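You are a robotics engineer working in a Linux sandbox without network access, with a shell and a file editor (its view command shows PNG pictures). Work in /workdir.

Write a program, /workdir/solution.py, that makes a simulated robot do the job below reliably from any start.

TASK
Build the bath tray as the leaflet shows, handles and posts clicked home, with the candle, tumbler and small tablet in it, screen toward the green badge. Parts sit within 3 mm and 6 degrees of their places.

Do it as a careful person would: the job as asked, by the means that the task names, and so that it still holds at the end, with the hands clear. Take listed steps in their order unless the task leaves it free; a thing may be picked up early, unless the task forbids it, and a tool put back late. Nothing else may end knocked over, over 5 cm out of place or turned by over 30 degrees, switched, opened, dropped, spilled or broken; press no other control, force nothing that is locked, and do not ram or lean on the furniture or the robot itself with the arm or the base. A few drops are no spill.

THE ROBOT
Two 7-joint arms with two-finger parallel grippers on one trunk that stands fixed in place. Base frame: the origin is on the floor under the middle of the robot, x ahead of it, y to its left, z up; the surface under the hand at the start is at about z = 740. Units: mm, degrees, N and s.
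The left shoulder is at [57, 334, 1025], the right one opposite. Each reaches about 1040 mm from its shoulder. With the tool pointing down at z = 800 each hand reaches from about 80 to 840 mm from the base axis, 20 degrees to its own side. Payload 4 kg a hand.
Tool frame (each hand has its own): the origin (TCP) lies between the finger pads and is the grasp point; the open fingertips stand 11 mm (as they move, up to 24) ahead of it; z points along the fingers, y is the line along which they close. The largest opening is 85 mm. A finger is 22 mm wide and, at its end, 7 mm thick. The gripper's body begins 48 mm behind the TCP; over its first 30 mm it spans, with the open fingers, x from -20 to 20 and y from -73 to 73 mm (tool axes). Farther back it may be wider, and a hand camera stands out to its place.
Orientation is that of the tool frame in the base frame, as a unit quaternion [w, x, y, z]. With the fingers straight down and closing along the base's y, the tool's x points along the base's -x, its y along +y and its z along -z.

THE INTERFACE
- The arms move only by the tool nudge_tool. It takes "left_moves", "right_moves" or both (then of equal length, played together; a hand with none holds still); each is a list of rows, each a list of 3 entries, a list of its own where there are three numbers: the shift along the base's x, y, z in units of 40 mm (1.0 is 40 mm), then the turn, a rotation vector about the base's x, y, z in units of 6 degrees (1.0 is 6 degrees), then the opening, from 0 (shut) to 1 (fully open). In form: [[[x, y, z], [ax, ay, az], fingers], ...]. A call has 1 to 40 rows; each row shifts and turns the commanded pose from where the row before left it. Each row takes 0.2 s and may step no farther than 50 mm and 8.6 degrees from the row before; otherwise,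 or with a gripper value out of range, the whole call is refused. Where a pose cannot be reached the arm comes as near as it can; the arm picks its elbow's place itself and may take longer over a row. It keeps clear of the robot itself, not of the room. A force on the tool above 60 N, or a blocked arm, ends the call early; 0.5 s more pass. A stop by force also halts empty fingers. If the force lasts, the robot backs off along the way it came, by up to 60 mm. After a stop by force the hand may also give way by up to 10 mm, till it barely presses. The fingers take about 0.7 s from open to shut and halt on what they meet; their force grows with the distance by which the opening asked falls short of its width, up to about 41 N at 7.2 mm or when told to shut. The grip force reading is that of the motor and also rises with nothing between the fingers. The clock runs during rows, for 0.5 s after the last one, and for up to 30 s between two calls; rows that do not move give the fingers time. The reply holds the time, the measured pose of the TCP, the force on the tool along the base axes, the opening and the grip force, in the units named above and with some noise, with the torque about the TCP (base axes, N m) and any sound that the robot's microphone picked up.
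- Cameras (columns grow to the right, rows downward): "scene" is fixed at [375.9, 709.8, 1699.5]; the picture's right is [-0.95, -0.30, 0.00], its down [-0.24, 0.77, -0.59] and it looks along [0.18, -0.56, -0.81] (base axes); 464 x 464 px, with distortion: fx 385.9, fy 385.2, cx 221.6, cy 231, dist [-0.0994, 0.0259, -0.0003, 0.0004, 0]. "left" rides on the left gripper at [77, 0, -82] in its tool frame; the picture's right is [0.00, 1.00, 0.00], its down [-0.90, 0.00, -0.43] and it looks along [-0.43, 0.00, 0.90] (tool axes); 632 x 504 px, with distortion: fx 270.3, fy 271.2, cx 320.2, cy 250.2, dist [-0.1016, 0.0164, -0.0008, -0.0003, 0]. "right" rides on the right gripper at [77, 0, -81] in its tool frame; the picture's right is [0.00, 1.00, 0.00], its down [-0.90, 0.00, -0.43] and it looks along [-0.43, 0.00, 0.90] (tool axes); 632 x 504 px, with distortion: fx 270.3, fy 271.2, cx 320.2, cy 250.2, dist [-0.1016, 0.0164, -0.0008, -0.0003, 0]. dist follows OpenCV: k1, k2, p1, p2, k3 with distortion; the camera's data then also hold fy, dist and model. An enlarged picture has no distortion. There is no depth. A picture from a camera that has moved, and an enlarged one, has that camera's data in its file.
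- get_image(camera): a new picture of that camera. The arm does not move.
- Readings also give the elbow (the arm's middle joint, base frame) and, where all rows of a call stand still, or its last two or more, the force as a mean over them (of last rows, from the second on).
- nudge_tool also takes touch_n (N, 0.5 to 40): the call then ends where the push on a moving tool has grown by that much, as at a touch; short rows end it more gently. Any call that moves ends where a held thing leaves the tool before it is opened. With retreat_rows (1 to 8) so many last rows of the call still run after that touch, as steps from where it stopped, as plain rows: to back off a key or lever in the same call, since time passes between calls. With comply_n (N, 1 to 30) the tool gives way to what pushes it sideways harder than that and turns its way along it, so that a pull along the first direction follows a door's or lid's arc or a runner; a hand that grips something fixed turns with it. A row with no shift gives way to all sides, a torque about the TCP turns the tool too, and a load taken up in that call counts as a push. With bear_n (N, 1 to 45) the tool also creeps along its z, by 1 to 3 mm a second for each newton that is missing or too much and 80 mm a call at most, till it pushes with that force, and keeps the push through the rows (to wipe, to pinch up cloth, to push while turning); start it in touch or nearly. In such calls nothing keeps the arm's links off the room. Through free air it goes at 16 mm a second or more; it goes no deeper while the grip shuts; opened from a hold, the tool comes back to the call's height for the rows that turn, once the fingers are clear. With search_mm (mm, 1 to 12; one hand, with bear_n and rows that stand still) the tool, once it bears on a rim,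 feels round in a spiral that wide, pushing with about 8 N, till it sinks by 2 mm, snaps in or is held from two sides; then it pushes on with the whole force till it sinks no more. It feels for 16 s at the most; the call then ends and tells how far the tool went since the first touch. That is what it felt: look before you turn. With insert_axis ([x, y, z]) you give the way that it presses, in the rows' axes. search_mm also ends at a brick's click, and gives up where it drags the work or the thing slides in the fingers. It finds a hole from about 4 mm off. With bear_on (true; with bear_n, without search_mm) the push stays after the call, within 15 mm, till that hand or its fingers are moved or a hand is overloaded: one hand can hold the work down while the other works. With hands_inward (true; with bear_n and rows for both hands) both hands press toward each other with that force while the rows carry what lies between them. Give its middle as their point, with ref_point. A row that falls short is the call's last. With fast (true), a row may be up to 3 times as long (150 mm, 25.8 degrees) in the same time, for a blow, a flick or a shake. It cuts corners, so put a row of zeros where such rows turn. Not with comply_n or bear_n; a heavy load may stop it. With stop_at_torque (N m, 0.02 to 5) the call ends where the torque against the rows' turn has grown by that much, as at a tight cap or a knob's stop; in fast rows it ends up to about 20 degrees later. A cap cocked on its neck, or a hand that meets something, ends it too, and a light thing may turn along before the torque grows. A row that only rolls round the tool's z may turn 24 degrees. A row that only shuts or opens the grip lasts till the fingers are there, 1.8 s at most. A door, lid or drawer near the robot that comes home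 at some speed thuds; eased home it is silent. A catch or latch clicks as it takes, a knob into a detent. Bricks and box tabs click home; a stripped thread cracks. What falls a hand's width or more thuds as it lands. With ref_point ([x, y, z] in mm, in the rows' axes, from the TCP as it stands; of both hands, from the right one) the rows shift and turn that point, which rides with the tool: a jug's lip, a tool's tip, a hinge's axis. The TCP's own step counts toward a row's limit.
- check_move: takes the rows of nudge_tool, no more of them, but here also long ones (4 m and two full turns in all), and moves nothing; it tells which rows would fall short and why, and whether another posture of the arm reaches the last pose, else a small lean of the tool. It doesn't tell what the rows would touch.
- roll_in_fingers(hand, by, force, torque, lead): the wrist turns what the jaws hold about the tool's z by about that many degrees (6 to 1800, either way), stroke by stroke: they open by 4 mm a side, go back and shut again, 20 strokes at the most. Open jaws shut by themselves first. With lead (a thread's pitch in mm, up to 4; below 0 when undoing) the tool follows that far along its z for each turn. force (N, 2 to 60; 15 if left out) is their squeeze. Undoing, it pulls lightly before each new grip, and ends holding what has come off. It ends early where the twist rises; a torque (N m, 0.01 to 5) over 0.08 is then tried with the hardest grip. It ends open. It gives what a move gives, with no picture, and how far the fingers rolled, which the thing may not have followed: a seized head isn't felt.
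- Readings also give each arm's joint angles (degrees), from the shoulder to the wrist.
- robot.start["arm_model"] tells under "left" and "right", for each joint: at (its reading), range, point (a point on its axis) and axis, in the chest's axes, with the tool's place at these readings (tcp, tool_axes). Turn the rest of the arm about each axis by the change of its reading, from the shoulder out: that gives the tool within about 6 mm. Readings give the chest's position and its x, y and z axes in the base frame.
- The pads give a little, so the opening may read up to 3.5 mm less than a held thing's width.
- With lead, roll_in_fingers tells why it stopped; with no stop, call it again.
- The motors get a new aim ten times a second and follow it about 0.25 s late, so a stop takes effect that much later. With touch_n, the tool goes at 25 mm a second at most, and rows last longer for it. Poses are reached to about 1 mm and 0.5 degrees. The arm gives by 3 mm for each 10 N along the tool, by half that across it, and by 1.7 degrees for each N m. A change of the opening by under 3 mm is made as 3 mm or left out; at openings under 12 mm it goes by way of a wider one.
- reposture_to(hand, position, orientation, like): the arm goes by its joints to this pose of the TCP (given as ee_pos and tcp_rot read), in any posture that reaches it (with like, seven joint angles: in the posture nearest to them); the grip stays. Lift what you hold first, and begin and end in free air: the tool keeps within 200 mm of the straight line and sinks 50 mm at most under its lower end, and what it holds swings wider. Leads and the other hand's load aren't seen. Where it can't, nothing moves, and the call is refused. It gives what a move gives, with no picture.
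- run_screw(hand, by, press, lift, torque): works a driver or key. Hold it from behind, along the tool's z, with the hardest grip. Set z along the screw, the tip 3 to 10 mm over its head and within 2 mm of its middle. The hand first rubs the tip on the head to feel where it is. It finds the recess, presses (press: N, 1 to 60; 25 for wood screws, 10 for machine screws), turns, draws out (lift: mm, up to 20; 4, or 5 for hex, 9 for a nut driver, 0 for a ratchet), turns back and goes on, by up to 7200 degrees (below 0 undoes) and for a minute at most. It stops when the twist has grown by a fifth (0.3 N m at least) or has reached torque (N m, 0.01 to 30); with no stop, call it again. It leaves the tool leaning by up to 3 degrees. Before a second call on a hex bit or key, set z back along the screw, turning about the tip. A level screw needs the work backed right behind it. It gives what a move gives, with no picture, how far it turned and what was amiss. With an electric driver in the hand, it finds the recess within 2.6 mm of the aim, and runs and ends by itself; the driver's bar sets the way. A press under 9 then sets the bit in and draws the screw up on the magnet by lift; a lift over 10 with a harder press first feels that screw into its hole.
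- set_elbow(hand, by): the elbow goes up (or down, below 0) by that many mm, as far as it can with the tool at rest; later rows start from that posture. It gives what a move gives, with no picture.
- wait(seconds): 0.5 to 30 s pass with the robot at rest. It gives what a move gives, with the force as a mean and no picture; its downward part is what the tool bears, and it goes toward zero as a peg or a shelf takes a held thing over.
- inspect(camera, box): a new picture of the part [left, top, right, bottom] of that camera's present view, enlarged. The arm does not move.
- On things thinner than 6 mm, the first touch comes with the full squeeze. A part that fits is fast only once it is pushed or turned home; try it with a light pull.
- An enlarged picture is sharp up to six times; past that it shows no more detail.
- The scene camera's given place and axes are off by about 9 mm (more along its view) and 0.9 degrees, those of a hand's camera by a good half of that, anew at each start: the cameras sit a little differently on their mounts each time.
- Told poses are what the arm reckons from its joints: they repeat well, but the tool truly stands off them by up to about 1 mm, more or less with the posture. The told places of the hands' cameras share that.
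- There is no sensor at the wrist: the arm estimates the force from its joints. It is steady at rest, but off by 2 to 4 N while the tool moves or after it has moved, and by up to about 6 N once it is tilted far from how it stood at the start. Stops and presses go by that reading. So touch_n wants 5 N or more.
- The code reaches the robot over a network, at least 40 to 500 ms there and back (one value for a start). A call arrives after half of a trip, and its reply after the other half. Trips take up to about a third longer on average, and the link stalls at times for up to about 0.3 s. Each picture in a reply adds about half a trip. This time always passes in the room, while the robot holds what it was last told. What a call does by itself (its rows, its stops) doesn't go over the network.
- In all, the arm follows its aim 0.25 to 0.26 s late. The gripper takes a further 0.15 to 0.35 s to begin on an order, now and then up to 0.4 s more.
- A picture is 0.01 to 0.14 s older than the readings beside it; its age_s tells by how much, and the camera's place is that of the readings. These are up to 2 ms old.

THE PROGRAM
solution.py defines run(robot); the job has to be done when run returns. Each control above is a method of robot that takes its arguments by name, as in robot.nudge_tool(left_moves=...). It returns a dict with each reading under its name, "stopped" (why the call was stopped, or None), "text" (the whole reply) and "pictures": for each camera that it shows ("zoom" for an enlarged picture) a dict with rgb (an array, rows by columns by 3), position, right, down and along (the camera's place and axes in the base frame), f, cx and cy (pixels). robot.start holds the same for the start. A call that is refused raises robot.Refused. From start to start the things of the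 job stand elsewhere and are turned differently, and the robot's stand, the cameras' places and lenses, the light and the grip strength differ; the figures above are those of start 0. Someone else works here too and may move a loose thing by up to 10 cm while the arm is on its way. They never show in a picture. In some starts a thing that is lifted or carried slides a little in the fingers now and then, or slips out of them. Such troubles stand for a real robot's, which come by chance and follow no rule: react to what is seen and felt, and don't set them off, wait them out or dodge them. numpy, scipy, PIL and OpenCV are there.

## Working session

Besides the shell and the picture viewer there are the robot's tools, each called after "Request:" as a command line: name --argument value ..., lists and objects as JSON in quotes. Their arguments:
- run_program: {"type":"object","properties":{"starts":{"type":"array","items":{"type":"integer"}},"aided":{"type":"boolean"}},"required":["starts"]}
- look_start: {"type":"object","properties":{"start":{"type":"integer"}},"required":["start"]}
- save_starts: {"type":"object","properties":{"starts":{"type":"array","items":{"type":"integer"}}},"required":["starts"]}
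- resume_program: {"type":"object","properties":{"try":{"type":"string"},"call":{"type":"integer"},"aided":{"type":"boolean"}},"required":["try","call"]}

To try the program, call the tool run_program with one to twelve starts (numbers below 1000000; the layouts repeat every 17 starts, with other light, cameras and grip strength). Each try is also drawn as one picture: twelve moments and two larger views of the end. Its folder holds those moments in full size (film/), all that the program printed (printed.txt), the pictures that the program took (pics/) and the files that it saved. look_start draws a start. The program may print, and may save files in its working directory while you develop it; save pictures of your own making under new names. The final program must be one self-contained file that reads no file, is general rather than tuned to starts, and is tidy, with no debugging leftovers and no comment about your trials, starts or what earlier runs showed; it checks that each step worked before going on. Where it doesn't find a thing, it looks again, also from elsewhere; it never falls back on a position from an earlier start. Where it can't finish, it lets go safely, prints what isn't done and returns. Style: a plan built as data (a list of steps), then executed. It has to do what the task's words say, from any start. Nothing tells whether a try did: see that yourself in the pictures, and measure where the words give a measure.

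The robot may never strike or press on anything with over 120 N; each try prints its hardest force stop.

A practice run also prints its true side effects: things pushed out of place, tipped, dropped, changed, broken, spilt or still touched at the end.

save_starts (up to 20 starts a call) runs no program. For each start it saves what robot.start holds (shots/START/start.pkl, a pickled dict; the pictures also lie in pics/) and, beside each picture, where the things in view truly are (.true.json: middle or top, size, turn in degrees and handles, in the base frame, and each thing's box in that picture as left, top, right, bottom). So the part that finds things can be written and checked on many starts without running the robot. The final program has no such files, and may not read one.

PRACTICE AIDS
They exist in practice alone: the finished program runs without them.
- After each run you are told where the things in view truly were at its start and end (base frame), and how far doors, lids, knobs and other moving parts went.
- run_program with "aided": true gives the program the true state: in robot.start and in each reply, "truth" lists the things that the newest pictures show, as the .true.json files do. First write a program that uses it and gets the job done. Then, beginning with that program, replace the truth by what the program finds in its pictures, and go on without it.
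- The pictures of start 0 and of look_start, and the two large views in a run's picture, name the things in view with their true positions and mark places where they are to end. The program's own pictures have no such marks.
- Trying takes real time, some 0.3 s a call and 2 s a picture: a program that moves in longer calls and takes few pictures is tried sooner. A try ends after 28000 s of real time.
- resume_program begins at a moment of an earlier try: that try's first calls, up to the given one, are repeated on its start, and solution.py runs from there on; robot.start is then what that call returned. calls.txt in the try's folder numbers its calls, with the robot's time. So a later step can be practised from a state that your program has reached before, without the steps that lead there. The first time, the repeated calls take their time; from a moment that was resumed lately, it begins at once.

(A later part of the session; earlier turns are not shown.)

```bash
cd /workdir; cat src/c_vision.py src/d_arm.py
```

```text
# ---------------------------------------------------------------- seeing


@dataclass(eq=False)
class Thing:
    shape: Shape
    pose: np.ndarray
    carrier: object = None    # the thing that it sits on or in

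    @property
    def middle(self):
        return apply(self.pose, self.shape.middle)

    @property
    def points(self):
        return apply(self.pose, self.shape.points)

    @property
    def fitted(self):
        return self.carrier is not None and self.carrier.shape is FRAME


def bodies_of(things):
    return Bodies([(t.pose, t.shape.solids) for t in things])


def ramp(value, low, high):
    return np.clip((value - low) / (high - low), 0, 1)


def camera_pose(picture):
    axes = np.column_stack([picture["right"], picture["down"], picture["along"]])
    return pose(picture["position"], Rotation.from_matrix(axes).as_matrix())


class Camera:
    """A hand camera: its place on the tool, as told and as measured, and the tint that it gives to the table."""

    def __init__(self, picture, tool):
        self.told = inverse(tool) @ camera_pose(picture)
        self.mount = self.told
        self.size = picture["rgb"].shape[1::-1]
        self.matrix = self.matrix_of(picture)
        self.distortion = np.asarray(picture.get("dist", np.zeros(5)), float)
        tint = -np.diff(np.log(cv2.blur(picture["rgb"][:self.size[1] // 2].astype(np.float32), (5, 5)) + 8), axis=2)
        counts, a, b = np.histogram2d(*tint.reshape(-1, 2).T, bins=50, range=[(-0.2, 0.2)] * 2)
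        i, j = np.unravel_index(cv2.blur(counts, (3, 3)).argmax(), counts.shape)
        self.tint = np.array([a[i], b[j]], np.float32) + 0.004

    @staticmethod
    def matrix_of(picture):
        return np.array([[picture["f"], 0, picture["cx"]], [0, picture.get("fy", picture["f"]), picture["cy"]], [0, 0, 1]])


class View:
    """A hand camera's picture, free of distortion, with the gripper masked out."""

    def __init__(self, picture, camera, width, tool):
        self.camera = camera
        self.tool = pose(tool[:3, 3], (camera_pose(picture) @ inverse(camera.told))[:3, :3])
        self.rgb = picture["rgb"].astype(np.float32)
        self.matrix = camera.matrix_of(picture)
        self.free = np.pad(np.ones(np.array(self.rgb.shape[:2]) - 4, np.uint8), 2)
        if "dist" in picture:
            margin = 40
            straight = self.matrix + margin * np.outer(X + Y, Z)
            maps = cv2.initUndistortRectifyMap(self.matrix, np.asarray(picture["dist"], float), None, straight,
                                               tuple(n + 2 * margin for n in camera.size), cv2.CV_32FC1)
            self.rgb = cv2.remap(self.rgb, *maps, cv2.INTER_CUBIC, borderMode=cv2.BORDER_REPLICATE).clip(0, 255)
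            self.free, self.matrix = cv2.remap(self.free, *maps, cv2.INTER_NEAREST), straight
        self.rgb = cv2.GaussianBlur(self.rgb, (0, 0), 0.6)
        self.free[self.cover([(self.tool, hand_solids(width))], 1.5 if camera.mount is not camera.told else 6) > 0] = 0
        self.colours = {}

    @property
    def eye(self):
        return self.tool @ self.camera.mount

    def project(self, points):
        """Pixel places and depths."""
        local = apply(inverse(self.eye), points)
        depth = np.maximum(local[..., 2:], 1.0)
        return local[..., :2] / depth * self.matrix.diagonal()[:2] + self.matrix[:2, 2], depth[..., 0]

    @staticmethod
    def sample(image, pixels, way=cv2.INTER_LINEAR):
        grid = pixels.clip(-9, 9000).astype(np.float32).reshape(len(pixels), -1, 2)
        return cv2.remap(image, grid, None, way).reshape(pixels.shape[:-1] + image.shape[2:])

    def shows(self, points):
        if not len(points):
            return np.zeros(0, bool)
        return self.sample(self.free, self.project(points)[0], cv2.INTER_NEAREST) > 0

    def cover(self, placed, grow=0.0):
        """A mask of the pixels that solids take up."""
        mask = np.zeros(self.rgb.shape[:2], np.uint8)
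        for t, solids in placed:
            for solid in solids:
                pixels, depth = self.project(apply(t, solid.corners(grow)))
                if depth.max() > 1:
                    cv2.fillConvexPoly(mask, cv2.convexHull(pixels.clip(-3e4, 3e4).round().astype(np.int32)), 1)
        return mask

    def without(self, hand):
        """The view with the other hand masked out too."""
        self.free[self.cover([hand], 2.5) > 0] = 0
        return self

    @cached_property
    def tones(self):
        """Hue, vividness and lightness of each pixel, as against the table."""
        logs = np.log(self.rgb + 8)
        red, yellow = np.moveaxis(-np.diff(logs, axis=2) - self.camera.tint, 2, 0)
        vivid, light = np.hypot(red, yellow), logs.mean(2)
        grey = (vivid < 0.035) & (self.free > 0) & (light > 4.3)
        return np.degrees(np.arctan2(yellow, red)), vivid, light - (np.median(light[grey]) if grey.mean() > 0.03 else 4.9)

    def colour(self, name):
        """For each pixel, how well it goes with a material, from 0 to 1."""
        if name not in self.colours:
            hue, vivid, light = self.tones
            if name in HUES:
                low, high, least = HUES[name]
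                above = (hue - low + 90) % 360 - 90
                match = ramp(np.minimum(above, high - low - above), -3, 3) * ramp(vivid, least, least + 0.08)
            else:
                match = ramp(vivid, 0.2, 0.12)
            if name == "brass":
                match = np.maximum(match, ramp(self.rgb[..., 1], 225, 245))
            elif name == "white":
                match = match * ramp(light, 0.15, 0.35)
            elif name == "black":
                size = int(55 * self.matrix[0, 0] / max(self.eye[2, 3] - TABLE, 100))
                match = match * ramp(cv2.morphologyEx(light, cv2.MORPH_BLACKHAT, np.ones((size, size))), 0.1, 0.3)
            self.colours[name] = match
        return self.colours[name]


HUES = {"wood": (51, 80, 0.12), "walnut": (18, 50, 0.08), "brass": (64, 105, 0.12), "pink": (-22, 12, 0.12),
        "teal": (155, 200, 0.12), "green": (110, 160, 0.15), "screen": (210, 325, 0.08)}


@dataclass
class Edges:
    """A model's edge points, and what the pictures show on a short line across each."""
    at: np.ndarray
    out: np.ndarray        # the direction of that line
    pixel: np.ndarray      # the size of a pixel there
    step: np.ndarray       # the spacing of the samples on the line
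    profile: np.ndarray    # how clear an edge each sample is
    off: np.ndarray        # how far off the likeliest edge lies
    clear: np.ndarray      # and how clear that one is

    @staticmethod
    def joined(many):
        return Edges(*(np.concatenate(column) for column in zip(*(vars(e).values() for e in many))))


def match_edges(view, thing, screens, reach, creases=True):
    """Looks for a thing's edges within reach (mm) of where its pose puts them. Soft edges, as of shadows, count less."""
    eye = view.eye[:3, 3]
    at, out, outline = thing.shape.seen_edges(apply(inverse(thing.pose), eye))
    at, out = apply(thing.pose, at), out @ thing.pose[:3, :3].T
    keep = view.shows(at + 1.5 * out) & view.shows(at - 1.5 * out) & (outline | creases)
    keep[keep] = ~screens.hide(at[keep] + 2 * unit(eye - at[keep]), eye, 0.5)
    if keep.sum() < 3:
        return None
    at, out, outline = at[keep], out[keep], outline[keep]
    along = unit(np.cross(out, eye - at))
    pixel = 0.1 / norm(view.project(at + 0.1 * out)[0] - view.project(at)[0])
    span = np.maximum(reach, 2.5 * pixel)
    step = np.maximum(span / 14, 0.6 * pixel)
    offsets = np.arange(-18, 19) * step[:, None]
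    lines = at[:, None] + offsets[..., None] * out[:, None]
    pixels = view.project(lines)[0]
    colours = sum(view.sample(view.rgb, view.project(lines + (side * pixel[:, None] * along)[:, None])[0])
                  for side in (-1.5, 0, 1.5)) / 3
    slope = norm(np.roll(colours, -1, 1) - np.roll(colours, 1, 1))
    free = view.sample(view.free, pixels, cv2.INTER_NEAREST)
    peak = (slope >= np.roll(slope, 1, 1)) & (slope > np.roll(slope, -1, 1)) & (np.abs(offsets) <= span[:, None] + 1e-6)
    sharp = slope - np.minimum(np.roll(slope, 4, 1), np.roll(slope, -4, 1))
    contrast = sharp.clip(0) * np.clip(1.5 * pixel / step, 1, 3)[:, None] / (colours.mean(2) + 30)
    clear = peak * np.roll(free, 2, 1) * np.roll(free, -2, 1) * contrast ** 2 / (contrast ** 2 + 0.15 ** 2)
    if thing.shape.colour not in ("steel", "screen"):
        own = view.sample(view.colour(thing.shape.colour), pixels)
        inner, outer = (sum(np.roll(own, side * k, 1) for k in (2, 3, 4)) / 3 for side in (1, -1))
        clear *= np.where(outline[:, None], (0.25 + 0.75 * inner) * (1 - 0.45 * outer), 0.6)
    profile = clear * (1 + 0.3 * np.sqrt(contrast))
    best = (profile * np.exp(-0.5 * (offsets / span[:, None]) ** 2)).argmax(1).clip(1, 35)
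    row = np.arange(len(at))
    before, here, after = (slope[row, best + k] for k in (-1, 0, 1))
    fine = np.clip(0.5 * (after - before) / np.maximum(2 * here - before - after, 1e-6), -0.5, 0.5)
    return Edges(at, out, pixel, step, profile, offsets[row, best] + fine * step, clear[row, best])


def searched_step(rows, edges, reach, freedom):
    """Tries many steps, more and more closely about the best ones, for that which puts most edge points on edges."""
    some = slice(None, None, len(rows) // 500 + 1)
    profile = cv2.filter2D(edges.profile[some].astype(np.float32), -1, np.array([[0.2, 0.65, 1, 0.65, 0.2]]))
    shifts = rows[some] / edges.step[some, None]
    spread = np.minimum(freedom, 0.55 * reach / (np.quantile(np.abs(rows), 0.95, axis=0) + 1e-6))
    chance, best = np.random.default_rng(0), np.zeros((1, 6))
    for share, count in ((1.0, 1200), (0.3, 600), (0.15, 400), (0.07, 200)):
        steps = np.vstack([best, best[chance.integers(len(best), size=count)] + share * spread * chance.normal(size=(count, 6))])
        score = np.take_along_axis(profile, (shifts @ steps.T + 18.5).clip(0, 36).astype(int), 1).mean(0)
        best = steps[np.argsort(-score * np.exp(-0.01 * np.square(steps / freedom).sum(1)))[:count // 50]]
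    return best[0]


def robust_step(rows, edges, reach, stiffness, pull):
    """Least squares that gives less and less heed to edges that disagree. Gives the step and its information."""
    step, off, clear, pixel = np.zeros(rows.shape[1]), edges.off, edges.clear, edges.pixel
    for share in (1.0, 0.7, 0.5, 0.35, 0.25, 0.2):
        scale = np.maximum(share * reach, 0.6 * pixel)
        weight = clear / (1 + ((off - rows @ step) / scale) ** 2) ** 2 / (0.5 ** 2 + pixel ** 2 + (0.15 * reach) ** 2)
        information = rows.T @ (rows * weight[:, None]) + np.diag(stiffness)
        step = np.linalg.solve(information, rows.T @ (weight * off) + stiffness * pull)
    return step, information


def nudged(t, pivot, step):
    """Pose t shifted and turned by six numbers given in the axes of the pivot."""
    return pivot @ pose(step[:3], turn(step[3:])) @ inverse(pivot) @ t


def motion_rows(edges, pivot):
    """How far each edge point moves across its edge with each of the six numbers of a step."""
    axes = pivot[:3, :3]
    return np.hstack([edges.out @ axes, np.radians(np.cross(edges.at - pivot[:3, 3], edges.out) @ axes)])


FLAT = (20, 20, 0.01, 0.01, 0.01, 10)     # how far a fit may shift and turn a thing that lies on a level top


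@dataclass
class Fit:
    pose: np.ndarray
    support: float = 0.0      # the share of the edges in view that were found in their place
    count: int = 0            # edge points in view
    doubt: float = 99.0       # how ill the pictures fix its middle, mm


def fit(views, thing, others, reaches=(12, 3, 1.5, 1.2), freedom=FLAT, pivot=None, riders=()):
    """Moves a thing's model, with the things that ride on it, till its edges lie on those of the pictures."""
    pivot = pose(thing.middle) if pivot is None else pivot
    total, stiffness = np.zeros(6), 1 / np.square(freedom)
    group = [thing, *riders]
    others = [t for t in others if t not in group]
    pairs = [(k, v) for k, t in enumerate(group) for v in views if v.shows(apply(t.pose, t.shape.points[::3])).any()]
    for reach in reaches:
        moved = [Thing(t.shape, nudged(t.pose, pivot, total)) for t in group]
        screens = {k: bodies_of(others + moved[:k] + moved[k + 1:]) for k in dict(pairs)}
        found = [m for m in (match_edges(v, moved[k], screens[k], reach) for k, v in pairs) if m]
        if not found:
            return Fit(thing.pose)
        edges = Edges.joined(found)
        rows = motion_rows(edges, shifted(pivot, pivot[:3, :3] @ total[:3]))
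        if reach > 4:
            step = searched_step(rows, edges, reach, freedom)
        else:
            step, information = robust_step(rows, edges, reach, stiffness, -total)
        total += step
    agree = ramp(edges.clear, 0.03, 0.2) * (np.abs(edges.off - rows @ step) < np.maximum(0.8, 0.9 * edges.pixel))
    return Fit(nudged(thing.pose, pivot, total), np.average(agree, weights=1 / np.maximum(edges.pixel, 1) ** 2),
               len(agree), np.sqrt(np.linalg.eigvalsh(np.linalg.inv(information)[:3, :3]).max()))


def refit(views, thing, others, freedom, pivot=None):
    """Fits a thing about where it is thought to be; farther off only if that suits the pictures clearly better."""
    best = None
    for reaches, scale in (((3, 1.5, 1.2), 0.3), ((10, 3, 1.5, 1.2), 1), ((28, 10, 3, 1.5, 1.2), 3)):
        result = fit(views, thing, others, reaches, np.multiply(freedom, scale), pivot)
        if best is None or (result.support > best.support + 0.08 and result.count > best.count / 2):
            best = result
        if best.support > 0.92:
            break
    return best


def standout(views, thing, others):
    """How far a thing's colour fills its outline in the pictures and stops there, from 0 to 1."""
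    sums = np.zeros((2, 2))
    for view in views:
        if not view.shows(apply(thing.pose, thing.shape.points[::3])).any():
            continue
        inside, edge, around = (view.cover([(thing.pose, thing.shape.solids)], grow) for grow in (-1, 2, 7))
        open_ = view.free * (1 - view.cover([(t.pose, t.shape.solids) for t in others if t is not thing], 1))
        for k, mask in enumerate((inside * open_, around * (1 - edge) * open_)):
            sums[k] += view.colour(thing.shape.colour)[mask > 0].sum(), mask.sum()
    within, beside = sums[:, 0] / (sums[:, 1] + 30)
    return within - beside


def darkness(views, thing, spot):
    """How much darker a spot of a thing is than the ring around it; None if no view shows it."""
    points = apply(thing.pose, spot + np.vstack([circle(6) * 1.5, circle(12) * 10.5]))
    total = weights = 0.0
    for view in views:
        if view.shows(points).all():
            pixels, depth = view.project(points)
            light = np.log(view.sample(view.rgb, pixels).mean(1) + 8)
            weight = unit(view.eye[:3, 3] - points[0])[2] ** 2 / depth[0] ** 2
            total, weights = total + weight * (np.median(light[6:]) - light[:6].mean()), weights + weight
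    return total / weights if weights else None


def calibrate(camera, views, things):
    """Finds the camera's true place on the tool from views of things that lie flat on the table."""
    stiffness = 1 / np.square(np.r_[6, 6, 6, 0.7, 0.7, 0.7, np.tile(FLAT, len(things))])
    total = np.zeros(len(stiffness))
    for reach in (16, 12, 8, 5, 3, 2, 1.5):
        rows, found = [], []
        for (k, thing), view in product(enumerate(things), views):
            match = match_edges(view, thing, bodies_of(t for t in things if t is not thing), reach, creases=reach < 4)
            if match:
                block = np.zeros((len(match.at), len(stiffness)))
                block[:, :6] = -motion_rows(match, view.eye)
                block[:, 6 * k + 6:6 * k + 12] = motion_rows(match, pose(thing.middle))
                rows.append(block)
                found.append(match)
        step, _ = robust_step(np.vstack(rows), Edges.joined(found), reach, stiffness, -total)
        total += step
        camera.mount = camera.mount @ pose(step[:3], turn(step[3:6]))
        for thing, move in zip(things, step[6:].reshape(-1, 6)):
            thing.pose = nudged(thing.pose, pose(thing.middle), move)


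CELL = 3.0
WORKTOP = ((240, 990), (-780, 840))


def propose(views, shape, rest, known, area=WORKTOP, count=3, yaws=None, atop=False):
    """Poses at which a shape, resting in a given way, would fill patches of its colour that no known thing explains.

    With atop, it may lie on top of the known things.
    """
    xs, ys = (np.arange(low, high, CELL) for low, high in area)
    ground = np.stack(np.meshgrid(xs, ys, [0.0], indexing="ij"), -1)[:, :, 0]
    heights = apply(rest, shape.corners)[:, 2]
    levels = heights.min() + np.ptp(heights) * np.array(shape.slices if np.ptp(heights) > 24 else [0.45])
    filled, seen = np.zeros((2, len(levels)) + ground.shape[:2], np.float32)
    placed = [(t.pose, t.shape.solids) for t in known if not atop or t.shape.colour == shape.colour]
    for view in views:
        unexplained = (view.free * (1 - view.cover(placed, 2))).astype(np.float32)
        colour = view.colour(shape.colour)
        if shape.colour == "black":      # close to other things, dark is more often their shadow
            colour = colour * (1 - 0.6 * view.cover(placed, 14).astype(np.float32))
        for k, level in enumerate(levels):
            pixels = view.project(ground + Z * level)[0]
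            weight = view.sample(unexplained, pixels) * unit(view.eye[:3, 3] - ground - Z * level)[..., 2] ** 4
            filled[k] += weight * view.sample(colour, pixels)
            seen[k] += weight
    maps = (filled + 0.025 * atop) / (seen + 0.05)
    taken = np.zeros_like(maps)
    for thing in [] if atop else known:
        for solid, (k, level) in product(thing.shape.solids, enumerate(levels)):
            corners = apply(thing.pose, solid.corners(-1))
            if corners[:, 2].min() < level < corners[:, 2].max() and np.abs(thing.pose[2, :3]).max() > 0.99:
                cells = (corners - ground[0, 0])[:, 1::-1] / CELL
                cv2.fillConvexPoly(taken[k], cv2.convexHull(cells.round().astype(np.int32)), 1.0)
    n = int(shape.radius / CELL) + 5
    patch = np.stack(np.meshgrid(*[np.arange(-n, n + 1) * CELL] * 2, [0.0], indexing="ij"), -1).reshape(-1, 3)
    stamps = []
    for level in levels:
        inside = shape.bodies.distance(apply(inverse(rest), patch + Z * level)).reshape(2 * n + 1, -1) <= 0
        away = cv2.distanceTransform((~inside).astype(np.uint8), cv2.DIST_L2, 5) * CELL
        stamps.append([inside, (away > 3.5) & (away < 11)])
    stamps = np.array(stamps, np.float32)
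    stamps = stamps[:, 0] / stamps[:, 0].sum() - stamps[:, 1] / stamps[:, 1].sum()
    upright = abs(rest[2, 2]) > 0.99
    if yaws is None:
        yaws = [0.0] if upright and not shape.fold else np.arange(0, 360 / (shape.fold if upright else 1), 400 / shape.radius)
    best, best_yaw = np.full(ground.shape[:2], -1.0), np.zeros(ground.shape[:2])
    for yaw in yaws:
        spin = cv2.getRotationMatrix2D((n, n), yaw, 1)
        score = 0
        for colour, full, stamp in zip(maps, taken, stamps):
            stamp = cv2.warpAffine(stamp, spin, stamp.shape)
            score += cv2.filter2D(colour, -1, stamp, borderType=cv2.BORDER_REPLICATE)
            score -= 2 * cv2.filter2D(full, -1, stamp.clip(0), borderType=cv2.BORDER_CONSTANT)
        best_yaw[score > best] = yaw
        best = np.maximum(best, score)
    proposals = []
    for _ in range(count):
        i, j = np.unravel_index(best.argmax(), best.shape)
        if best[i, j] > 0.15:
            proposals.append(planar(xs[i], ys[j], 0, best_yaw[i, j]) @ rest)
        best[norm(ground - ground[i, j]) < 36] = -1
    return proposals


# ---------------------------------------------------------------- arms

UPPER_ARM, FOREARM = 421.0, 314.0
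WRIST_BACK = 310.0     # from the TCP to the wrist's centre


class Chain:
    """An arm's kinematics; foresees the joint angles that the robot's own controller will pick."""

    def __init__(self, start, side):
        model = start["arm_model"][side]
        self.chest = pose(start["chest position"], np.array(start["chest axes"]).T)
        self.at = np.array(model["at"])
        self.points = np.array(model["point"])
        self.axes = unit(np.array(model["axis"]))
        self.tool = pose(model["tcp"], Rotation.from_matrix(np.array(model["tool_axes"]).T).as_matrix())
        self.low, self.high = np.array(model["range"]).T + np.array([[5, 5, 5, 12, 5, 4, 6], [-5, -5, -5, -2, -5, -4, -6]])
        self.shoulder = apply(self.chest, self.points[1])
        self.sign = 1 if side == "left" else -1

    def forward(self, joints):
        """The tool's pose and the joints' points and axes."""
        rotation, shift = self.chest[:3, :3], self.chest[:3, 3]
        points, axes = [], []
        for point, axis, change in zip(self.points, self.axes, joints - self.at):
            points.append(rotation @ point + shift)
            axes.append(rotation @ axis)
            rotation = rotation @ turn(axis * change)
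            shift = points[-1] - rotation @ point
        return pose(shift, rotation) @ self.tool, np.array(points), np.array(axes)

    def solve(self, joints, goal, rounds=6):
        """The nearest joint angles that put the tool at goal, limits aside; None if there are none."""
        for _ in range(rounds):
            tool, points, axes = self.forward(joints)
            error = np.r_[(goal - tool)[:3, 3] / 300, cv2.Rodrigues(goal[:3, :3] @ tool[:3, :3].T)[0].ravel()]
            if norm(error) < 0.003:
                return joints
            jacobian = np.vstack([np.cross(axes, tool[:3, 3] - points).T / 300, axes.T])
            change = np.degrees(jacobian.T @ np.linalg.solve(jacobian @ jacobian.T + 1e-4 * np.eye(6), error))
            joints = joints + change * min(1, 20 / np.abs(change).max())
        return None

    def allows(self, joints):
        """Whether joint angles keep off the limits, with the wrist bent and the elbow up."""
        if joints is None or (joints < self.low).any() or (joints > self.high).any():
            return False
        return joints[5] > 12 and self.elbow_height(joints) > self.shoulder[2] + 60

    def elbow_height(self, joints):
        return self.forward(joints)[1][3, 2]

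    def follow(self, joints, path):
        """The joint angles at the end of a path of tool poses; None if a limit is met on the way."""
        for goal in path:
            joints = self.solve(joints, goal)
            if not self.allows(joints):
                return None
        return joints

    def within_reach(self, tool, spare=0.0):
        """The pose itself, or shifted level toward or away from the shoulder till the arm can take it."""
        wrist = tool[:3, 3] - WRIST_BACK * tool[:3, 2] - self.shoulder
        level = np.sqrt(max(np.clip(norm(wrist), 262 + spare, 725 - spare) ** 2 - wrist[2] ** 2, 0))
        return shifted(tool, unit(wrist * (1, 1, 0)) * (level - norm(wrist[:2])))

    def posture(self, goal):
        """Joint angles for a tool pose with the elbow high; None if the pose is out of reach."""
        wrist = goal[:3, 3] - WRIST_BACK * goal[:3, 2] - self.shoulder
        if not 255 < norm(wrist) < 730:
            return None
        joints = np.array([-self.sign * heading(wrist), 35, 0, 85, 0, 60, 0.0])
        tool = self.forward(joints)[0]
        roll = heading(goal[:3, 1]) - heading(tool[:3, 1])
        joints[6] = (180 - self.sign * roll) % 360 - 180
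        for between in glide(self.forward(joints)[0], goal, step=80, turn_step=20):
            joints = self.solve(joints, between, 10)
            if joints is None:
                return None
        joints = (joints + 180) % 360 - 180
        return joints if self.allows(joints) else None


class Trouble(Exception):
    """A step did not go as planned."""


class Arm:
    """One arm with its gripper and hand camera."""

    def __init__(self, robot, side):
        self.robot, self.side = robot, side
        self.chain = Chain(robot.start, side)
        self.sign = self.chain.sign
        self.opening = 85.0
        self.snaps = 0                    # how often something was heard to click home
        self.note(robot.start)
        self.aim = self.tool
        self.camera = Camera(robot.start["pictures"][side], self.tool)
        self.load = self.hold = None      # the thing in the fingers, and its pose in the tool frame
        self.origin = None                # that thing as it was when this hand picked it up

    def note(self, reply):
        w, x, y, z = reply[self.side + "_tcp_rot"]
        self.tool = pose(reply[self.side + "_ee_pos"], Rotation.from_quat([x, y, z, w]).as_matrix())
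        self.joints = np.array(reply[self.side + "_joint angles"])
        self.force = np.array(reply[self.side + "_force"])
        self.width = reply[self.side + "_width"]
        self.listen(reply)

    @property
    def hand(self):
        return self.tool, hand_solids(self.width) + WRIST

    def listen(self, reply):
        self.snaps += any("heard" in line and ("snap" in line or "click" in line) for line in reply["text"].splitlines())

    def play(self, path, opening=None, rest=0, **options):
        """Runs through tool poses, a row each. Returns why the robot stopped early, or None."""
        if opening is not None:
            self.opening = float(np.clip(opening, 0, 85))
        path = list(path) or [self.aim]
        path += path[-1:] * rest
        for first in range(0, len(path), 40):
            rows, stations = [], [self.aim] + path[first:first + 40]
            for goal in stations[1:]:
                rows.append([((goal - self.aim)[:3, 3] / 40).tolist(), (turn_between(self.aim, goal) / 6).tolist(),
                             self.opening / 85])
                self.aim = goal
            reply = self.robot.nudge_tool(**{self.side + "_moves": rows}, **options)
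            self.note(reply)
            stop = reply["stopped"] or ("out of reach" if "out of reach" in reply["text"] else None)
            if stop:      # the commanded pose is then the measured one, or the nearest on the path
                line = np.array([t for a, b in zip(stations, stations[1:]) for t in [a] + glide(a, b, step=0.5, turn_step=0.25)])
                nearest = line[(np.square(line - self.tool) * (1e4, 1e4, 1e4, 1)).sum((1, 2)).argmin()]
                self.aim = self.tool if "the measured one" in reply["text"] else nearest
                return stop
        return None

    def look(self, points=None):
        """A new view; enlarged about the points, if some are given."""
        if points is not None:
            local = apply(inverse(self.tool @ self.camera.mount), points)
            local = local[local[:, 2] > 0.5 * norm(local)]
            if len(local):
                pixels = cv2.projectPoints(local, np.zeros(3), np.zeros(3), self.camera.matrix, self.camera.distortion)[0][:, 0]
                size = np.array(self.camera.size)
                half = size / 2 * np.clip(((np.ptp(pixels, axis=0) + 40) / size).max(), 0.2, 1)
                centre = np.clip((pixels.min(0) + pixels.max(0)) / 2, half, size - half)
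                window = np.r_[centre - half, centre + half].round().astype(int).tolist()
                return View(*self.snapshot(window))
        return View(*self.snapshot())

    def snapshot(self, window=None):
        reply = self.robot.inspect(camera=self.side, box=window) if window else self.robot.get_image(camera=self.side)
        self.listen(reply)
        return reply["pictures"]["zoom" if window else self.side], self.camera, self.width, self.tool

    def raise_elbow(self):
        """Makes up for the elbow's sinking over many moves."""
        joints = self.chain.posture(self.aim)
        sunk = 0 if joints is None else self.chain.elbow_height(joints) - self.chain.elbow_height(self.joints)
        if sunk > 35:
            self.note(self.robot.set_elbow(hand=self.side, by=round(sunk - 10)))

    def reposture(self, goal):
        joints = self.chain.posture(goal)
        if joints is None:
            raise Trouble("the arm has no posture for that pose")
        x, y, z, w = Rotation.from_matrix(goal[:3, :3]).as_quat()
        self.note(self.robot.reposture_to(hand=self.side, position=goal[:3, 3].tolist(), orientation=[w, x, y, z],
                                          like=joints.tolist()))
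        self.aim = goal


def tool_down(x, y, z, camera_heading):
    """A tool pose with the fingers down and the camera on the side of the given heading."""
    return pose((x, y, z), turn(Z * camera_heading) @ turn(X * 180))
```

```bash
cd /workdir; cat src/e_bench.py src/g_plan.py
```

```text
# ---------------------------------------------------------------- the bench

UPRIGHT, ON_ITS_SIDE, UPSIDE_DOWN = (turn(X * a) for a in (0, 90, 180))
LEANING = (20, 20, 2, 2, 2, 10)
STAND_LEAN = 16.0
FACING = range(-160, -19, 3)


@dataclass
class Item:
    """An entry of the parts list, with the ways in which it may rest."""
    shape: Shape
    count: int = 1
    rests: tuple = (UPRIGHT,)
    level: float = TABLE
    freedom: tuple = FLAT
    yaws: range = None


KIT = [Item(TABLET, rests=(turn(-X * STAND_LEAN),), level=TABLE + 8, freedom=LEANING, yaws=FACING),
       Item(TUMBLER), Item(HOLDER), Item(PEG_SLAT, 2), Item(PLAIN_SLAT, 3), Item(SOCKET_SLAT, 2), Item(LEDGE), Item(BAR),
       Item(BLOCK), Item(POST, 2), Item(DISH), Item(CANDLE), Item(HANDLE, 2, rests=(UPRIGHT, ON_ITS_SIDE))]
LEAFLET_ITEM = Item(LEAFLET, rests=(turn(-X * 35),), level=TABLE + 3, freedom=LEANING, yaws=FACING)


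def spun(thing, by):
    """A thing's pose after a turn about the vertical through its middle."""
    return nudged(thing.pose, pose(thing.middle), np.r_[0, 0, 0, Z * by])


def marked(views, thing):
    if thing.shape.mark is None or thing.pose[2, 2] < 0.7:
        return True
    spot, dark = thing.shape.mark
    depth = darkness(views, thing, np.array(spot))
    return depth is None or (depth > 0.35) == dark


class Bench:
    """What is known of the things on the table."""

    def __init__(self, frame):
        self.frame = frame
        self.things = [frame]
        self.outline = cv2.convexHull(frame.points[:, :2].astype(np.float32))     # the table reaches at least this far

    def riders(self, thing):
        return [t for t in self.things if t.carrier is thing]

    def loose(self, shape):
        return [t for t in self.things if t.shape is shape and not t.fitted]

    def without(self, *left_out):
        return [t for t in self.things if t not in left_out]

    def move(self, thing, to):
        for rider in self.riders(thing):
            self.move(rider, to @ inverse(thing.pose) @ rider.pose)
        thing.pose = to

    def forget(self, thing):
        self.things = self.without(thing, *self.riders(thing))

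    def missing(self, item):
        return item.count - sum(t.shape is item.shape for t in self.things)

    def gone(self, views):
        """The loose things that the views should show well, but do not."""
        gone = []
        for thing in self.things:
            near = [v for v in views if norm(v.eye[:3, 3] - thing.middle) < 380 and v.shows(thing.points).mean() > 0.6]
            if near and thing.carrier is None and thing.shape not in (FRAME, STAND, LEAFLET):
                result = fit(near, thing, self.things, (3, 1.5), (2, 2, 1, 0.5, 0.5, 1))
                if result.count > 0.3 * len(thing.shape.edges) and result.support < 0.3:
                    gone.append(thing)
        return gone

    def likeness(self, views, thing, support):
        """How well the pictures bear out a thing that is not yet known, up to 1; -1 if it cannot be."""
        if not marked(views, thing) or bodies_of(self.things).distance(thing.points).min() < -5:
            return -1.0
        return support * standout(views, thing, self.things)

    def find(self, views, item, area=WORKTOP):
        """Adds the things of an item that are still missing, as far as the views show them."""
        shape = item.shape
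        missing = self.missing(item)
        if missing <= 0:
            return
        found = []
        for rest in item.rests:
            for guess in propose(views, shape, shape.resting(rest, item.level), self.things, area, missing + 5, item.yaws):
                two_ways = item.yaws is None and (shape.fold == 1 or rest is ON_ITS_SIDE)
                for by in (0, 180)[:1 + two_ways]:
                    result = fit(views, Thing(shape, spun(Thing(shape, guess), by)), self.things,
                                 (14, 3, 1.5) if item.freedom is FLAT else (30, 14, 6, 3, 1.5), item.freedom)
                    thing = Thing(shape, result.pose)
                    found.append((self.likeness(views, thing, result.support), thing))
        for likeness, thing in sorted(found, key=lambda entry: -entry[0]):
            if missing and likeness > LEAST_LIKENESS.get(shape.colour, 0.4) and all(
                    norm(thing.middle - t.middle) > 20 and bodies_of([t]).distance(thing.middle[None]) > 3
                    for t in self.things if t.shape is shape):
                self.add(views, thing)
                missing -= 1

    def settled(self, thing):
        """The pose in which a thing would come to rest on what is under it."""
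        points, levels = thing.points, np.arange(TABLE, TABLE + 75, 3)
        columns = (points * (1, 1, 0))[:, None] + Z * levels[:, None]
        solid = bodies_of(self.things).distance(columns.reshape(-1, 3), 1).reshape(len(points), -1) < 0
        ground = np.where(solid, levels + 1.5, TABLE).max(1)
        arms = points - thing.middle
        rise, *slope = linprog(X, -np.column_stack([np.ones(len(arms)), arms[:, 1], -arms[:, 0]]), points[:, 2] - ground,
                               bounds=[(None, None), (-0.5, 0.5), (-0.5, 0.5)]).x
        return nudged(thing.pose, pose(thing.middle), np.r_[Z * rise, np.degrees(slope), 0])

    def find_tumbled(self, views, shape, area):
        """Adds a thing that may lie any way up, on the table or on other things."""
        found = []
        for rest in (UPRIGHT, ON_ITS_SIDE, UPSIDE_DOWN):
            guesses = [Thing(shape, t) for rise in (0, 20, 40)
                       for t in propose(views, shape, shape.resting(rest, TABLE + rise), self.things, area, 2, atop=True)]
            for guess, by in product(guesses, (0, 180)[:1 + (shape.fold == 1 or rest is ON_ITS_SIDE)]):
                thing = Thing(shape, self.settled(Thing(shape, spun(guess, by))))
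                result = fit(views, thing, self.things, (20, 10, 5, 3, 1.5), (20, 20, 8, 10, 10, 15))
                thing.pose = result.pose
                if self.likeness(views, thing, 1) > -0.2 and thing.points[:, 2].min() > TABLE - 4:
                    found.append((result.support * result.count / (result.count + 30), thing))
        support, thing = max(found, key=lambda entry: entry[0], default=(0, None))
        if support > 0.45:
            self.things.append(thing)

    def add(self, views, thing):
        self.things.append(thing)
        if thing.shape is not LEAFLET:
            self.outline = cv2.convexHull(np.vstack([self.outline[:, 0], thing.middle[:2]]).astype(np.float32))
        if thing.shape is TABLET:
            self.things = [t for t in self.things if t.shape is not STAND]
            self.things.append(Thing(STAND, planar(*thing.pose[:2, 3], TABLE, heading(thing.pose[:3, 0]))))
        if thing.shape is BLOCK:
            posts = [fit(views, Thing(POST, thing.pose @ pose((x, 0, 7))), self.things, (2.5, 1.5), (1, 1) + (0.01,) * 4)
                     for x in (-30, 30)]
            for post in sorted(posts, key=lambda p: -p.support)[:2 - sum(t.shape is POST for t in self.things)]:
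                if post.support > 0.25:
                    self.things.append(Thing(POST, post.pose, thing))

    def fit_tray(self, views, reaches, freedom):
        deck = [t for t in self.riders(self.frame) if t.shape.colour in ("wood", "walnut")]
        result = fit(views, self.frame, self.things, reaches, freedom, riders=deck)
        return result if result.support > 0.4 and result.count > 40 else None

    def measure_tray(self, views):
        """Brings the tray's pose up to date. Returns whether the views showed it well enough."""
        self.move(self.frame, planar(*self.frame.pose[:3, 3], heading(self.frame.pose[:3, 0])))
        for reaches in ((5, 2.5, 1.2), (24, 16, 10, 5, 2.5, 1.2)):
            result = self.fit_tray(views, reaches, (10, 10, 1, 0.01, 0.01, 3))
            if result:
                self.move(self.frame, result.pose)
                return True
        return False

    def anchor(self, view):
        """Shifts a distant view's eye till it shows the tray where that is known to be. Returns whether it does."""
        result = self.fit_tray([view], (6, 2.5, 1.2), (3, 3, 3, 0.01, 0.01, 0.01))
        if result:
            view.tool = shifted(view.tool, (self.frame.pose - result.pose)[:3, 3])
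        return result is not None


LEAST_LIKENESS = {"screen": 0.15, "black": 0.29, "white": 0.2, "brass": 0.25, "steel": 0.1}


# ---------------------------------------------------------------- the plan


@dataclass(eq=False)
class Step:
    """A part and its place on the tray: x runs away from the badge and y along the frame, to the left of it."""
    shape: Shape
    place: np.ndarray
    sink: float              # how far it goes down over its pegs or into its seat
    clicks: bool = False
    lean: float = 0.0        # how far it leans back at the end
    play: float = 2.5        # how far it may be seen to sit off its place

    @property
    def final(self):
        return self.place @ pose(rotation=turn(-X * self.lean))

    def met_by(self, actual, tray):
        """Whether a part's pose is that of its place."""
        wanted = tray @ self.final
        off = apply(actual, self.shape.middle) - apply(wanted, self.shape.middle)
        if self.shape.fold:
            askew = min(norm(turn_between(actual, t)) for t in alike(self.shape, wanted))
        else:
            askew = angle(actual[:3, 2], wanted[:3, 2])
        return norm(off[:2]) < self.play and abs(off[2] - self.clicks) < 3 and askew < 5 + self.clicks

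    def __str__(self):
        y = self.place[1, 3]
        return f"{self.shape.name} ({'middle' if y == 0 else 'left' if y > 0 else 'right'})"


CUP_FLOOR = DECK + 13
PLAN = (
    [Step(SOCKET_SLAT, planar(0, k * PITCH, RAIL_TOP), 11) for k in (1, -1)]
    + [Step(PLAIN_SLAT, planar(0, k * PITCH, RAIL_TOP), 11) for k in (-2, 0, 2)]
    + [Step(PEG_SLAT, planar(0, k * PITCH, RAIL_TOP), 11) for k in (3, -3)]
    + [Step(HANDLE, planar(0, y, RAIL_TOP), 11, clicks=True) for y in (-262, 262)]
    + [Step(POST, planar(25, k * PITCH, DECK + 1), 15, clicks=True) for k in (1, -1)]
    + [Step(LEDGE, planar(-25, 0, DECK, 90), 9),
       Step(BAR, planar(25, 0, DECK + 85, 90), 10),
       Step(HOLDER, planar(0, -3 * PITCH, DECK), 9),
       Step(DISH, planar(0, 3 * PITCH, DECK), 9),
       Step(CANDLE, planar(0, 3 * PITCH, CUP_FLOOR), 13),
       Step(TUMBLER, planar(0, -3 * PITCH, CUP_FLOOR), 14),
       Step(TABLET, planar(-26, 0, DECK + 13, -90), 7, lean=24, play=2.0)])
```

```bash
cd /workdir; cat src/f_grips.py
```

```text
# ---------------------------------------------------------------- choosing grips and ways


@dataclass
class Site:
    """Where a shape can be gripped."""
    point: tuple
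    width: float
    across: np.ndarray = None      # the line along which the fingers close; any line across z if None
    bites: tuple = (5, 3, 1, -1)   # how far the fingertips may pass the point
    cost: float = 0.0
    tips: tuple = (0,)             # by how much the grip may tip the thing about its x
    squeeze: float = 8.0

    @cached_property
    def grips(self):
        """Tool poses in the shape's frame, at the deepest bite."""
        lines, step = (circle(24), 15) if self.across is None else ((self.across, -self.across), 7.5)
        ways = [(line, turn(line * a) @ (X if line[2] else -Z)) for line in lines for a in np.arange(0, 360, step)]
        return np.array([pose(self.point + way * (self.bites[0] - fingertip(self.width)),
                              np.column_stack([np.cross(line, way), line, way])) for line, way in ways])


def along_a_strip(height, width, **more):
    return [Site((x, 0, height / 2), width, Y, cost=abs(x) / 25, **more) for x in (0, -20, 20, -40, 40, -60, 60)]


SLAT_SITES = along_a_strip(14, 44, tips=(0, -6, 6))
STRIP_TIPS = (0, -7, 7, -11, 11, -15, 15)
SITES = {
    PLAIN_SLAT: SLAT_SITES,
    PEG_SLAT: SLAT_SITES,
    SOCKET_SLAT: SLAT_SITES + [Site((25, 0, 21), 26, cost=1.5)],
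    LEDGE: along_a_strip(20, 26, tips=STRIP_TIPS, bites=(8, 6, 4, 2, 0)),
    BAR: along_a_strip(14, 20, tips=STRIP_TIPS),
    HANDLE: [Site((x, 0, 27), 22, Y, (12, 8), cost=abs(x) / 15) for x in (0, -15, 15)]
            + [Site((x, 0, 16.5), 33, Z, (8, 5, 2)) for x in (-42, 42)]
            + [Site((x, 0, 20), 22, Y, (10, 6), cost=3) for x in (-42, 42)],
    POST: [Site((0, 0, 66), 14, None, (12, 8, 4, 0)), Site((0, 0, 47), 14, None, (8, 4, 0), cost=1)],
    DISH: [Site((0, 0, 14), 48, None, (9, 6, 3))],
    HOLDER: [Site((0, 0, 15), 59, None, (9, 6, 3))],
    CANDLE: [Site((0, 0, 32), 38, None, (11, 8, 5), squeeze=5)],
    TUMBLER: [Site((0, 0, 72), 55, None, (12, 8), squeeze=5)],
    TABLET: [Site((x, 0, 122), 7, Y, (13, 9), cost=abs(x) / 20, tips=(8, 16, 22), squeeze=6) for x in (0, -25, 25)],
}
GAPS = (10, 6.5, 4, 2.5)     # between an open finger and the thing
LONGEST_FALL = 4.0           # where the fingers reach below a thing that is set down
MEETING = np.array([520, 0, TABLE + 10])     # about where one hand passes a thing to the other
STANDOFF = 100.0             # from how far the second hand then comes in straight


@lru_cache(maxsize=None)
def hand_points(width):
    """Points all over the hand and the wrist, and the room that each wants around it."""
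    points = []
    for solid in hand_solids(width) + WRIST:
        spacing = 5 if solid.pose[2, 3] > -20 else 12
        if solid.round:
            points += [np.linspace(*solid.corners().reshape(2, -1, 3), int(solid.half[2] / 8)).reshape(-1, 3)]
        else:
            points += [solid.edges(spacing)[:, 0], solid.corners()]
    points = np.vstack(points)
    return points, 1.5 + 6.5 * ramp(-points[:, 2], 10, 90)


def hand_fits(tool, width, obstacles, spare=0.0):
    points, room = hand_points(round(width))
    points = apply(tool, points)
    return (points[:, 2] - TABLE > room).all() and (obstacles.distance(points, 12 + spare) > room + spare).all()


def widest_gap(tool, width, obstacles, gaps=GAPS):
    """How far the fingers can stand off a thing of that width as the hand comes or goes; None if it does not fit."""
    if hand_fits(tool, width, obstacles):
        for gap in gaps:
            if all(hand_fits(tool @ pose(-Z * back), min(width + 2 * gap, 85), obstacles, min(gap - 2.5, 2) * (back > 0))
                   for back in (0, 6, 20, 45)):
                return gap
    return None


def strain(chain, tools):
    """How awkward tool poses are for an arm; infinite for those that it cannot take."""
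    fingers = tools[..., :3, 2]
    wrist = tools[..., :3, 3] - WRIST_BACK * fingers - chain.shoulder
    reach, outward = norm(wrist), unit(wrist * (1, 1, 0))
    dip = np.arccos(np.clip((reach ** 2 + FOREARM ** 2 - UPPER_ARM ** 2) / (2 * reach * FOREARM), -1, 1))
    dip = (dip - np.arcsin(wrist[..., 2] / reach))[..., None]
    forearm, under_forearm = outward * np.cos(dip) - Z * np.sin(dip), -outward * np.sin(dip) - Z * np.cos(dip)
    camera = (tools[..., :3, 0] + fingers * (tools[..., 2, 0] / (1.001 - fingers[..., 2]))[..., None]) * (1, 1, 0)
    tilt, bend, twist = angle(fingers, -Z), angle(fingers, forearm), angle(camera, outward)
    cost = (tilt / 30 + (tilt / 45) ** 2 + 1.5 * ramp(reach, 680, 725) + 2 * ramp(reach, 330, 260)
            + 2 * ramp(bend, 45, 20) + twist / 500 + 2 * ramp(twist, 138, 175))
    possible = (tilt < 72) & (reach > 262) & (reach < 722) & (bend > 20) & (angle(fingers, under_forearm) < 100)
    return np.where(possible, cost, np.inf)


def easiest(choices, width, things, spare=0.0):
    """Of choices (cost, arm, tool pose), the arm and pose that are easiest to take and leave the hand room."""
    obstacles = bodies_of(things)
    costs = [cost + strain(arm.chain, tool) + norm((tool - arm.aim)[:3, 3]) / 500 + norm(turn_between(arm.aim, tool)) / 300
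             for cost, arm, tool in choices]
    for k in np.argsort(costs)[:np.isfinite(costs).sum()]:
        if hand_fits(choices[k][2], width, obstacles, spare):
            return choices[k][1:]
    raise Trouble("no hand can get there")


@dataclass
class Move:
    """A way to take a thing to a pose."""
    arm: Arm
    thing: Thing
    site: Site
    tip: np.ndarray      # how the grip tips the thing, in its own frame
    grip: np.ndarray     # the tool in the frame of the gripped thing
    gap: float
    goal: np.ndarray
    cost: float

    def grasp(self):
        """The tool's pose as it comes to the thing, and once it has tipped it."""
        end = self.thing.pose @ self.tip @ self.grip
        lead = self.thing.pose[:3, :3] @ (self.site.point - apply(self.tip, self.site.point))
        return shifted(end, lead * (1, 1, 0)), end


def alike(shape, place):
    """The poses in which a shape looks as it does at a place."""
    return np.array([place @ planar(0, 0, 0, a) for a in np.arange(0, 360, 360 / (shape.fold or 24))])


def moves(arms, thing, goal, others, fall=0.0, leeway=np.zeros(3), shunned=()):
    """The ways to grip a thing and set it at the goal, or at most fall above it, the easiest first.

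    The arm has to be able to go on from the goal by leeway. Grips like those of the shunned moves cost more.
    """
    obstacles, own = bodies_of(others), thing.shape.bodies
    goals = [goal] if goal is thing.pose else alike(thing.shape, goal)
    choices = []
    for arm, site in product(arms, SITES[thing.shape]):
        ends = np.array(goals)[:, None] @ site.grips
        at_goal = np.maximum(strain(arm.chain, ends), strain(arm.chain, pose(leeway) @ ends))
        tried = sum(2 * (norm((site.grips - m.grip)[:, :3, 3]) < 10) * (site.grips[:, :3, 0] @ m.grip[:3, 0] > 0.9)
                    for m in shunned)
        for by in site.tips:
            hinge = pose(-Y * np.sign(by) * site.width / 2)
            tip = hinge @ pose(rotation=turn(X * by)) @ inverse(hinge)
            tipping = 0 if thing.shape is TABLET else abs(by) * site.width / 100
            cost = at_goal + strain(arm.chain, thing.pose @ tip @ site.grips) + site.cost + tipping + tried
            if not by or (thing.pose[2, 2] > 0.8 and goal is not thing.pose):
                choices += [(cost[i, j], arm, site, tip, site.grips[j], goals[i]) for i, j in np.argwhere(np.isfinite(cost))]
    known = {}

    def checked(test, tool, *more):
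        key = (test, tool.round(2).tobytes(), *more[:1])
        if key not in known:
            known[key] = test(tool, *more)
        return known[key]

    def spares_it(grip, width):
        return own.distance(apply(grip, hand_points(round(width + 4))[0]), 5).min() > 1.2

    def lacks(tool, width):
        points, room = hand_points(round(width))
        return max(0.0, (TABLE + room + 0.1 - apply(tool, points)[:, 2]).max())

    for cost, arm, site, tip, deepest, end in sorted(choices, key=lambda choice: choice[0]):
        for bite in site.bites:
            grip = deepest @ pose(Z * (bite - site.bites[0]))
            lift = checked(lacks, end @ grip, site.width)
            move = Move(arm, thing, site, tip, grip, 0, shifted(end, Z * lift), cost + lift / 4)
            entry, grasp = move.grasp()
            if lift > fall or checked(lacks, grasp, site.width) or not checked(spares_it, grip, site.width):
                continue
            move.gap = checked(widest_gap, entry, site.width, obstacles)
            if move.gap and checked(widest_gap, move.goal @ grip, site.width, obstacles):
                if all(checked(arm.chain.posture, t) is not None for t in (entry, move.goal @ grip)):
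                    yield move
                break


def best_move(*args, **more):
    return next(moves(*args, **more), None)


def free_spots(bench, thing, near):
    """Places on the table with room for a thing, those on its way to a point first."""
    spots = np.array([(x, y, TABLE + 10) for x, y in product(*(np.arange(*span, 30.0) for span in WORKTOP))
                      if cv2.pointPolygonTest(bench.outline, (x, y), True) > 0.7 * thing.shape.radius])
    room = bodies_of(bench.without(thing)).distance(spots, 150) - np.ptp(thing.shape.corners[:, 0]) / 2
    cost = norm(spots - near) + 0.5 * norm(spots - thing.middle) - 2 * room.clip(0, 60)
    chosen = []
    for spot in spots[room > 15][np.argsort(cost[room > 15])]:
        if all(norm(spot - other) > 70 for other in chosen):
            chosen.append(spot)
    return chosen


def hands_clear(first, second):
    """Whether either of two hands can come and go, open, while the other holds the thing."""
    for still, moving in ((first, second), (second, first)):
        hand = Bodies([(still.grip, hand_solids(still.site.width) + WRIST)])
        points = hand_points(round(min(moving.site.width + 2 * GAPS[1], 85)))[0]
        if any(hand.distance(apply(moving.grip, points - Z * back), 12).min() < 9 for back in (0, 15, 35)):
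            return False
    return True


def best_handover(arms, bench, thing, goal, shunned=()):
    """Two moves: one hand holds a thing out, turned, and the other takes it on to the goal."""
    others, placed = bench.without(thing), Thing(thing.shape, goal)
    obstacles, pairs = bodies_of(others), []
    for giver, taker in (arms, arms[::-1]):
        for first, second in product(islice(moves([giver], thing, thing.pose, others, shunned=shunned), 80),
                                     islice(moves([taker], placed, goal, others), 80)):
            spread = angle(first.grip[:3, 2], second.grip[:3, 2])
            if 50 < spread < 140:
                pairs.append(((first.cost + second.cost) / 2 + (spread / 64) ** 2, first, second))
    spots = [spot for spot in free_spots(bench, thing, MEETING) if abs(spot[1]) < 180] + [MEETING]

    def at_ease(halt, *both):
        if not all(hand_fits(halt @ m.grip, min(m.site.width + 20, 85), obstacles, 20) for m in both):
            return False
        postures = (m.arm.chain.posture(halt @ m.grip) for m in both)
        return all(joints is not None and abs(joints[6]) < 155 for joints in postures)

    found = []
    for cost, first, second in sorted(pairs, key=lambda pair: pair[0]):
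        if not hands_clear(first, second):
            continue
        a, b = first.grip[:3, 2], second.grip[:3, 2]
        up, left = -unit(a + b), unit(b - a) * first.arm.sign
        rest = thing.shape.resting(np.array([np.cross(left, up), left, up]))
        halts = np.array([planar(*spot[:2], height, yaw) @ rest
                          for spot, height, yaw in product(spots, range(50, 200, 25), range(-45, 46, 15))])
        costs = sum(strain(m.arm.chain, halts @ m.grip @ pose(-Z * back)) for m in (first, second) for back in (0, STANDOFF))
        costs = costs / 2 + halts[:, 2, 3] / 50
        for k in np.argsort(costs)[:min(np.isfinite(costs).sum(), 30)]:
            if obstacles.distance(apply(halts[k], thing.shape.points)).min() > 25 and at_ease(halts[k], first, second):
                found.append((cost + costs[k], [replace(first, goal=halts[k]), replace(second, thing=thing, gap=GAPS[1])]))
                break
        if len(found) > 30:
            break
    return min(found, key=lambda entry: entry[0])[1] if found else None


def nearest_rest(thing):
    """The rotation that lays a thing level on the side that is now lowest."""
    up = np.eye(3)[np.abs(thing.pose[2, :3]).argmax()]
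    return Rotation.align_vectors([Z], [up * np.sign(up @ thing.pose[2, :3])])[0].as_matrix()


def best_relay(arms, bench, thing, goal, shunned=()):
    """A move that sets a thing on the table where a new grip takes it to the goal, or else just into the open."""
    others = bench.without(thing)
    for rest in (UPRIGHT, nearest_rest(thing)):
        found = []
        for rank, spot in enumerate(free_spots(bench, thing, goal[:3, 3])[:12]):
            for yaw in range(0, 360, 45) if rest is not UPRIGHT or thing.shape.fold else [0]:
                halt = planar(*spot[:2], 0, yaw) @ thing.shape.resting(rest)
                first = best_move(arms, thing, halt, others, fall=LONGEST_FALL, shunned=shunned)
                second = first and (first if rest is not UPRIGHT else best_move(arms, Thing(thing.shape, halt), goal, others))
                if second:
                    found.append((first.cost + second.cost + rank / 4, [first]))
            if len(found) > 6 or (rank > 2 and not found):
                break
        if found:
            return min(found, key=lambda entry: entry[0])[1]
    return None


def way_to(arm, goal, things):
    """Tool poses that lead up, across and down to the goal, as low as is safe; None if the joints do not allow it.

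    A long way keeps above all places to which someone may have moved a tall thing.
    """
    placed = [(t.pose, t.shape.solids) for t in things]
    obstacles = Bodies(placed)
    points = hand_points(round(max(arm.opening, arm.width)))[0][::2]
    if arm.load:
        points = np.vstack([points, apply(arm.hold, arm.load.shape.points)])

    def room(tool):
        placed = apply(tool, points)
        return min(obstacles.distance(placed, 30).min(), placed[:, 2].min() - TABLE)

    start = arm.aim
    ends = min(room(start), room(goal))
    if norm((goal - start)[:3, 3]) < 50 and norm(turn_between(start, goal)) < 25:
        path = glide(start, goal, step=20)
        if all(room(t) > min(ends - 1, 10) for t in path) and arm.chain.follow(arm.joints, path) is not None:
            return path
    obstacles = Bodies(placed + [(pose(t.middle * (1, 1, 0)), [rod(240, TABLE, t.points[:, 2].max() - 14)])
                                 for t in things if t.shape in (TUMBLER, POST, CANDLE) and not t.fitted])
    for laps, level in product((0, -1, 1), np.arange(min(start[2, 3], goal[2, 3]), 1130, 20)):
        up, over = (arm.chain.within_reach(shifted(t, Z * max(0, level - t[2, 3]))) for t in (start, goal))
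        across = [arm.chain.within_reach(t) for t in glide(up, over, laps, step=34)]
        if all(room(t) > 24 for t in [up] + across):
            path = glide(start, up) + across + glide(over, goal)
            if arm.chain.follow(arm.joints, path) is not None:
                return path
    return None
```

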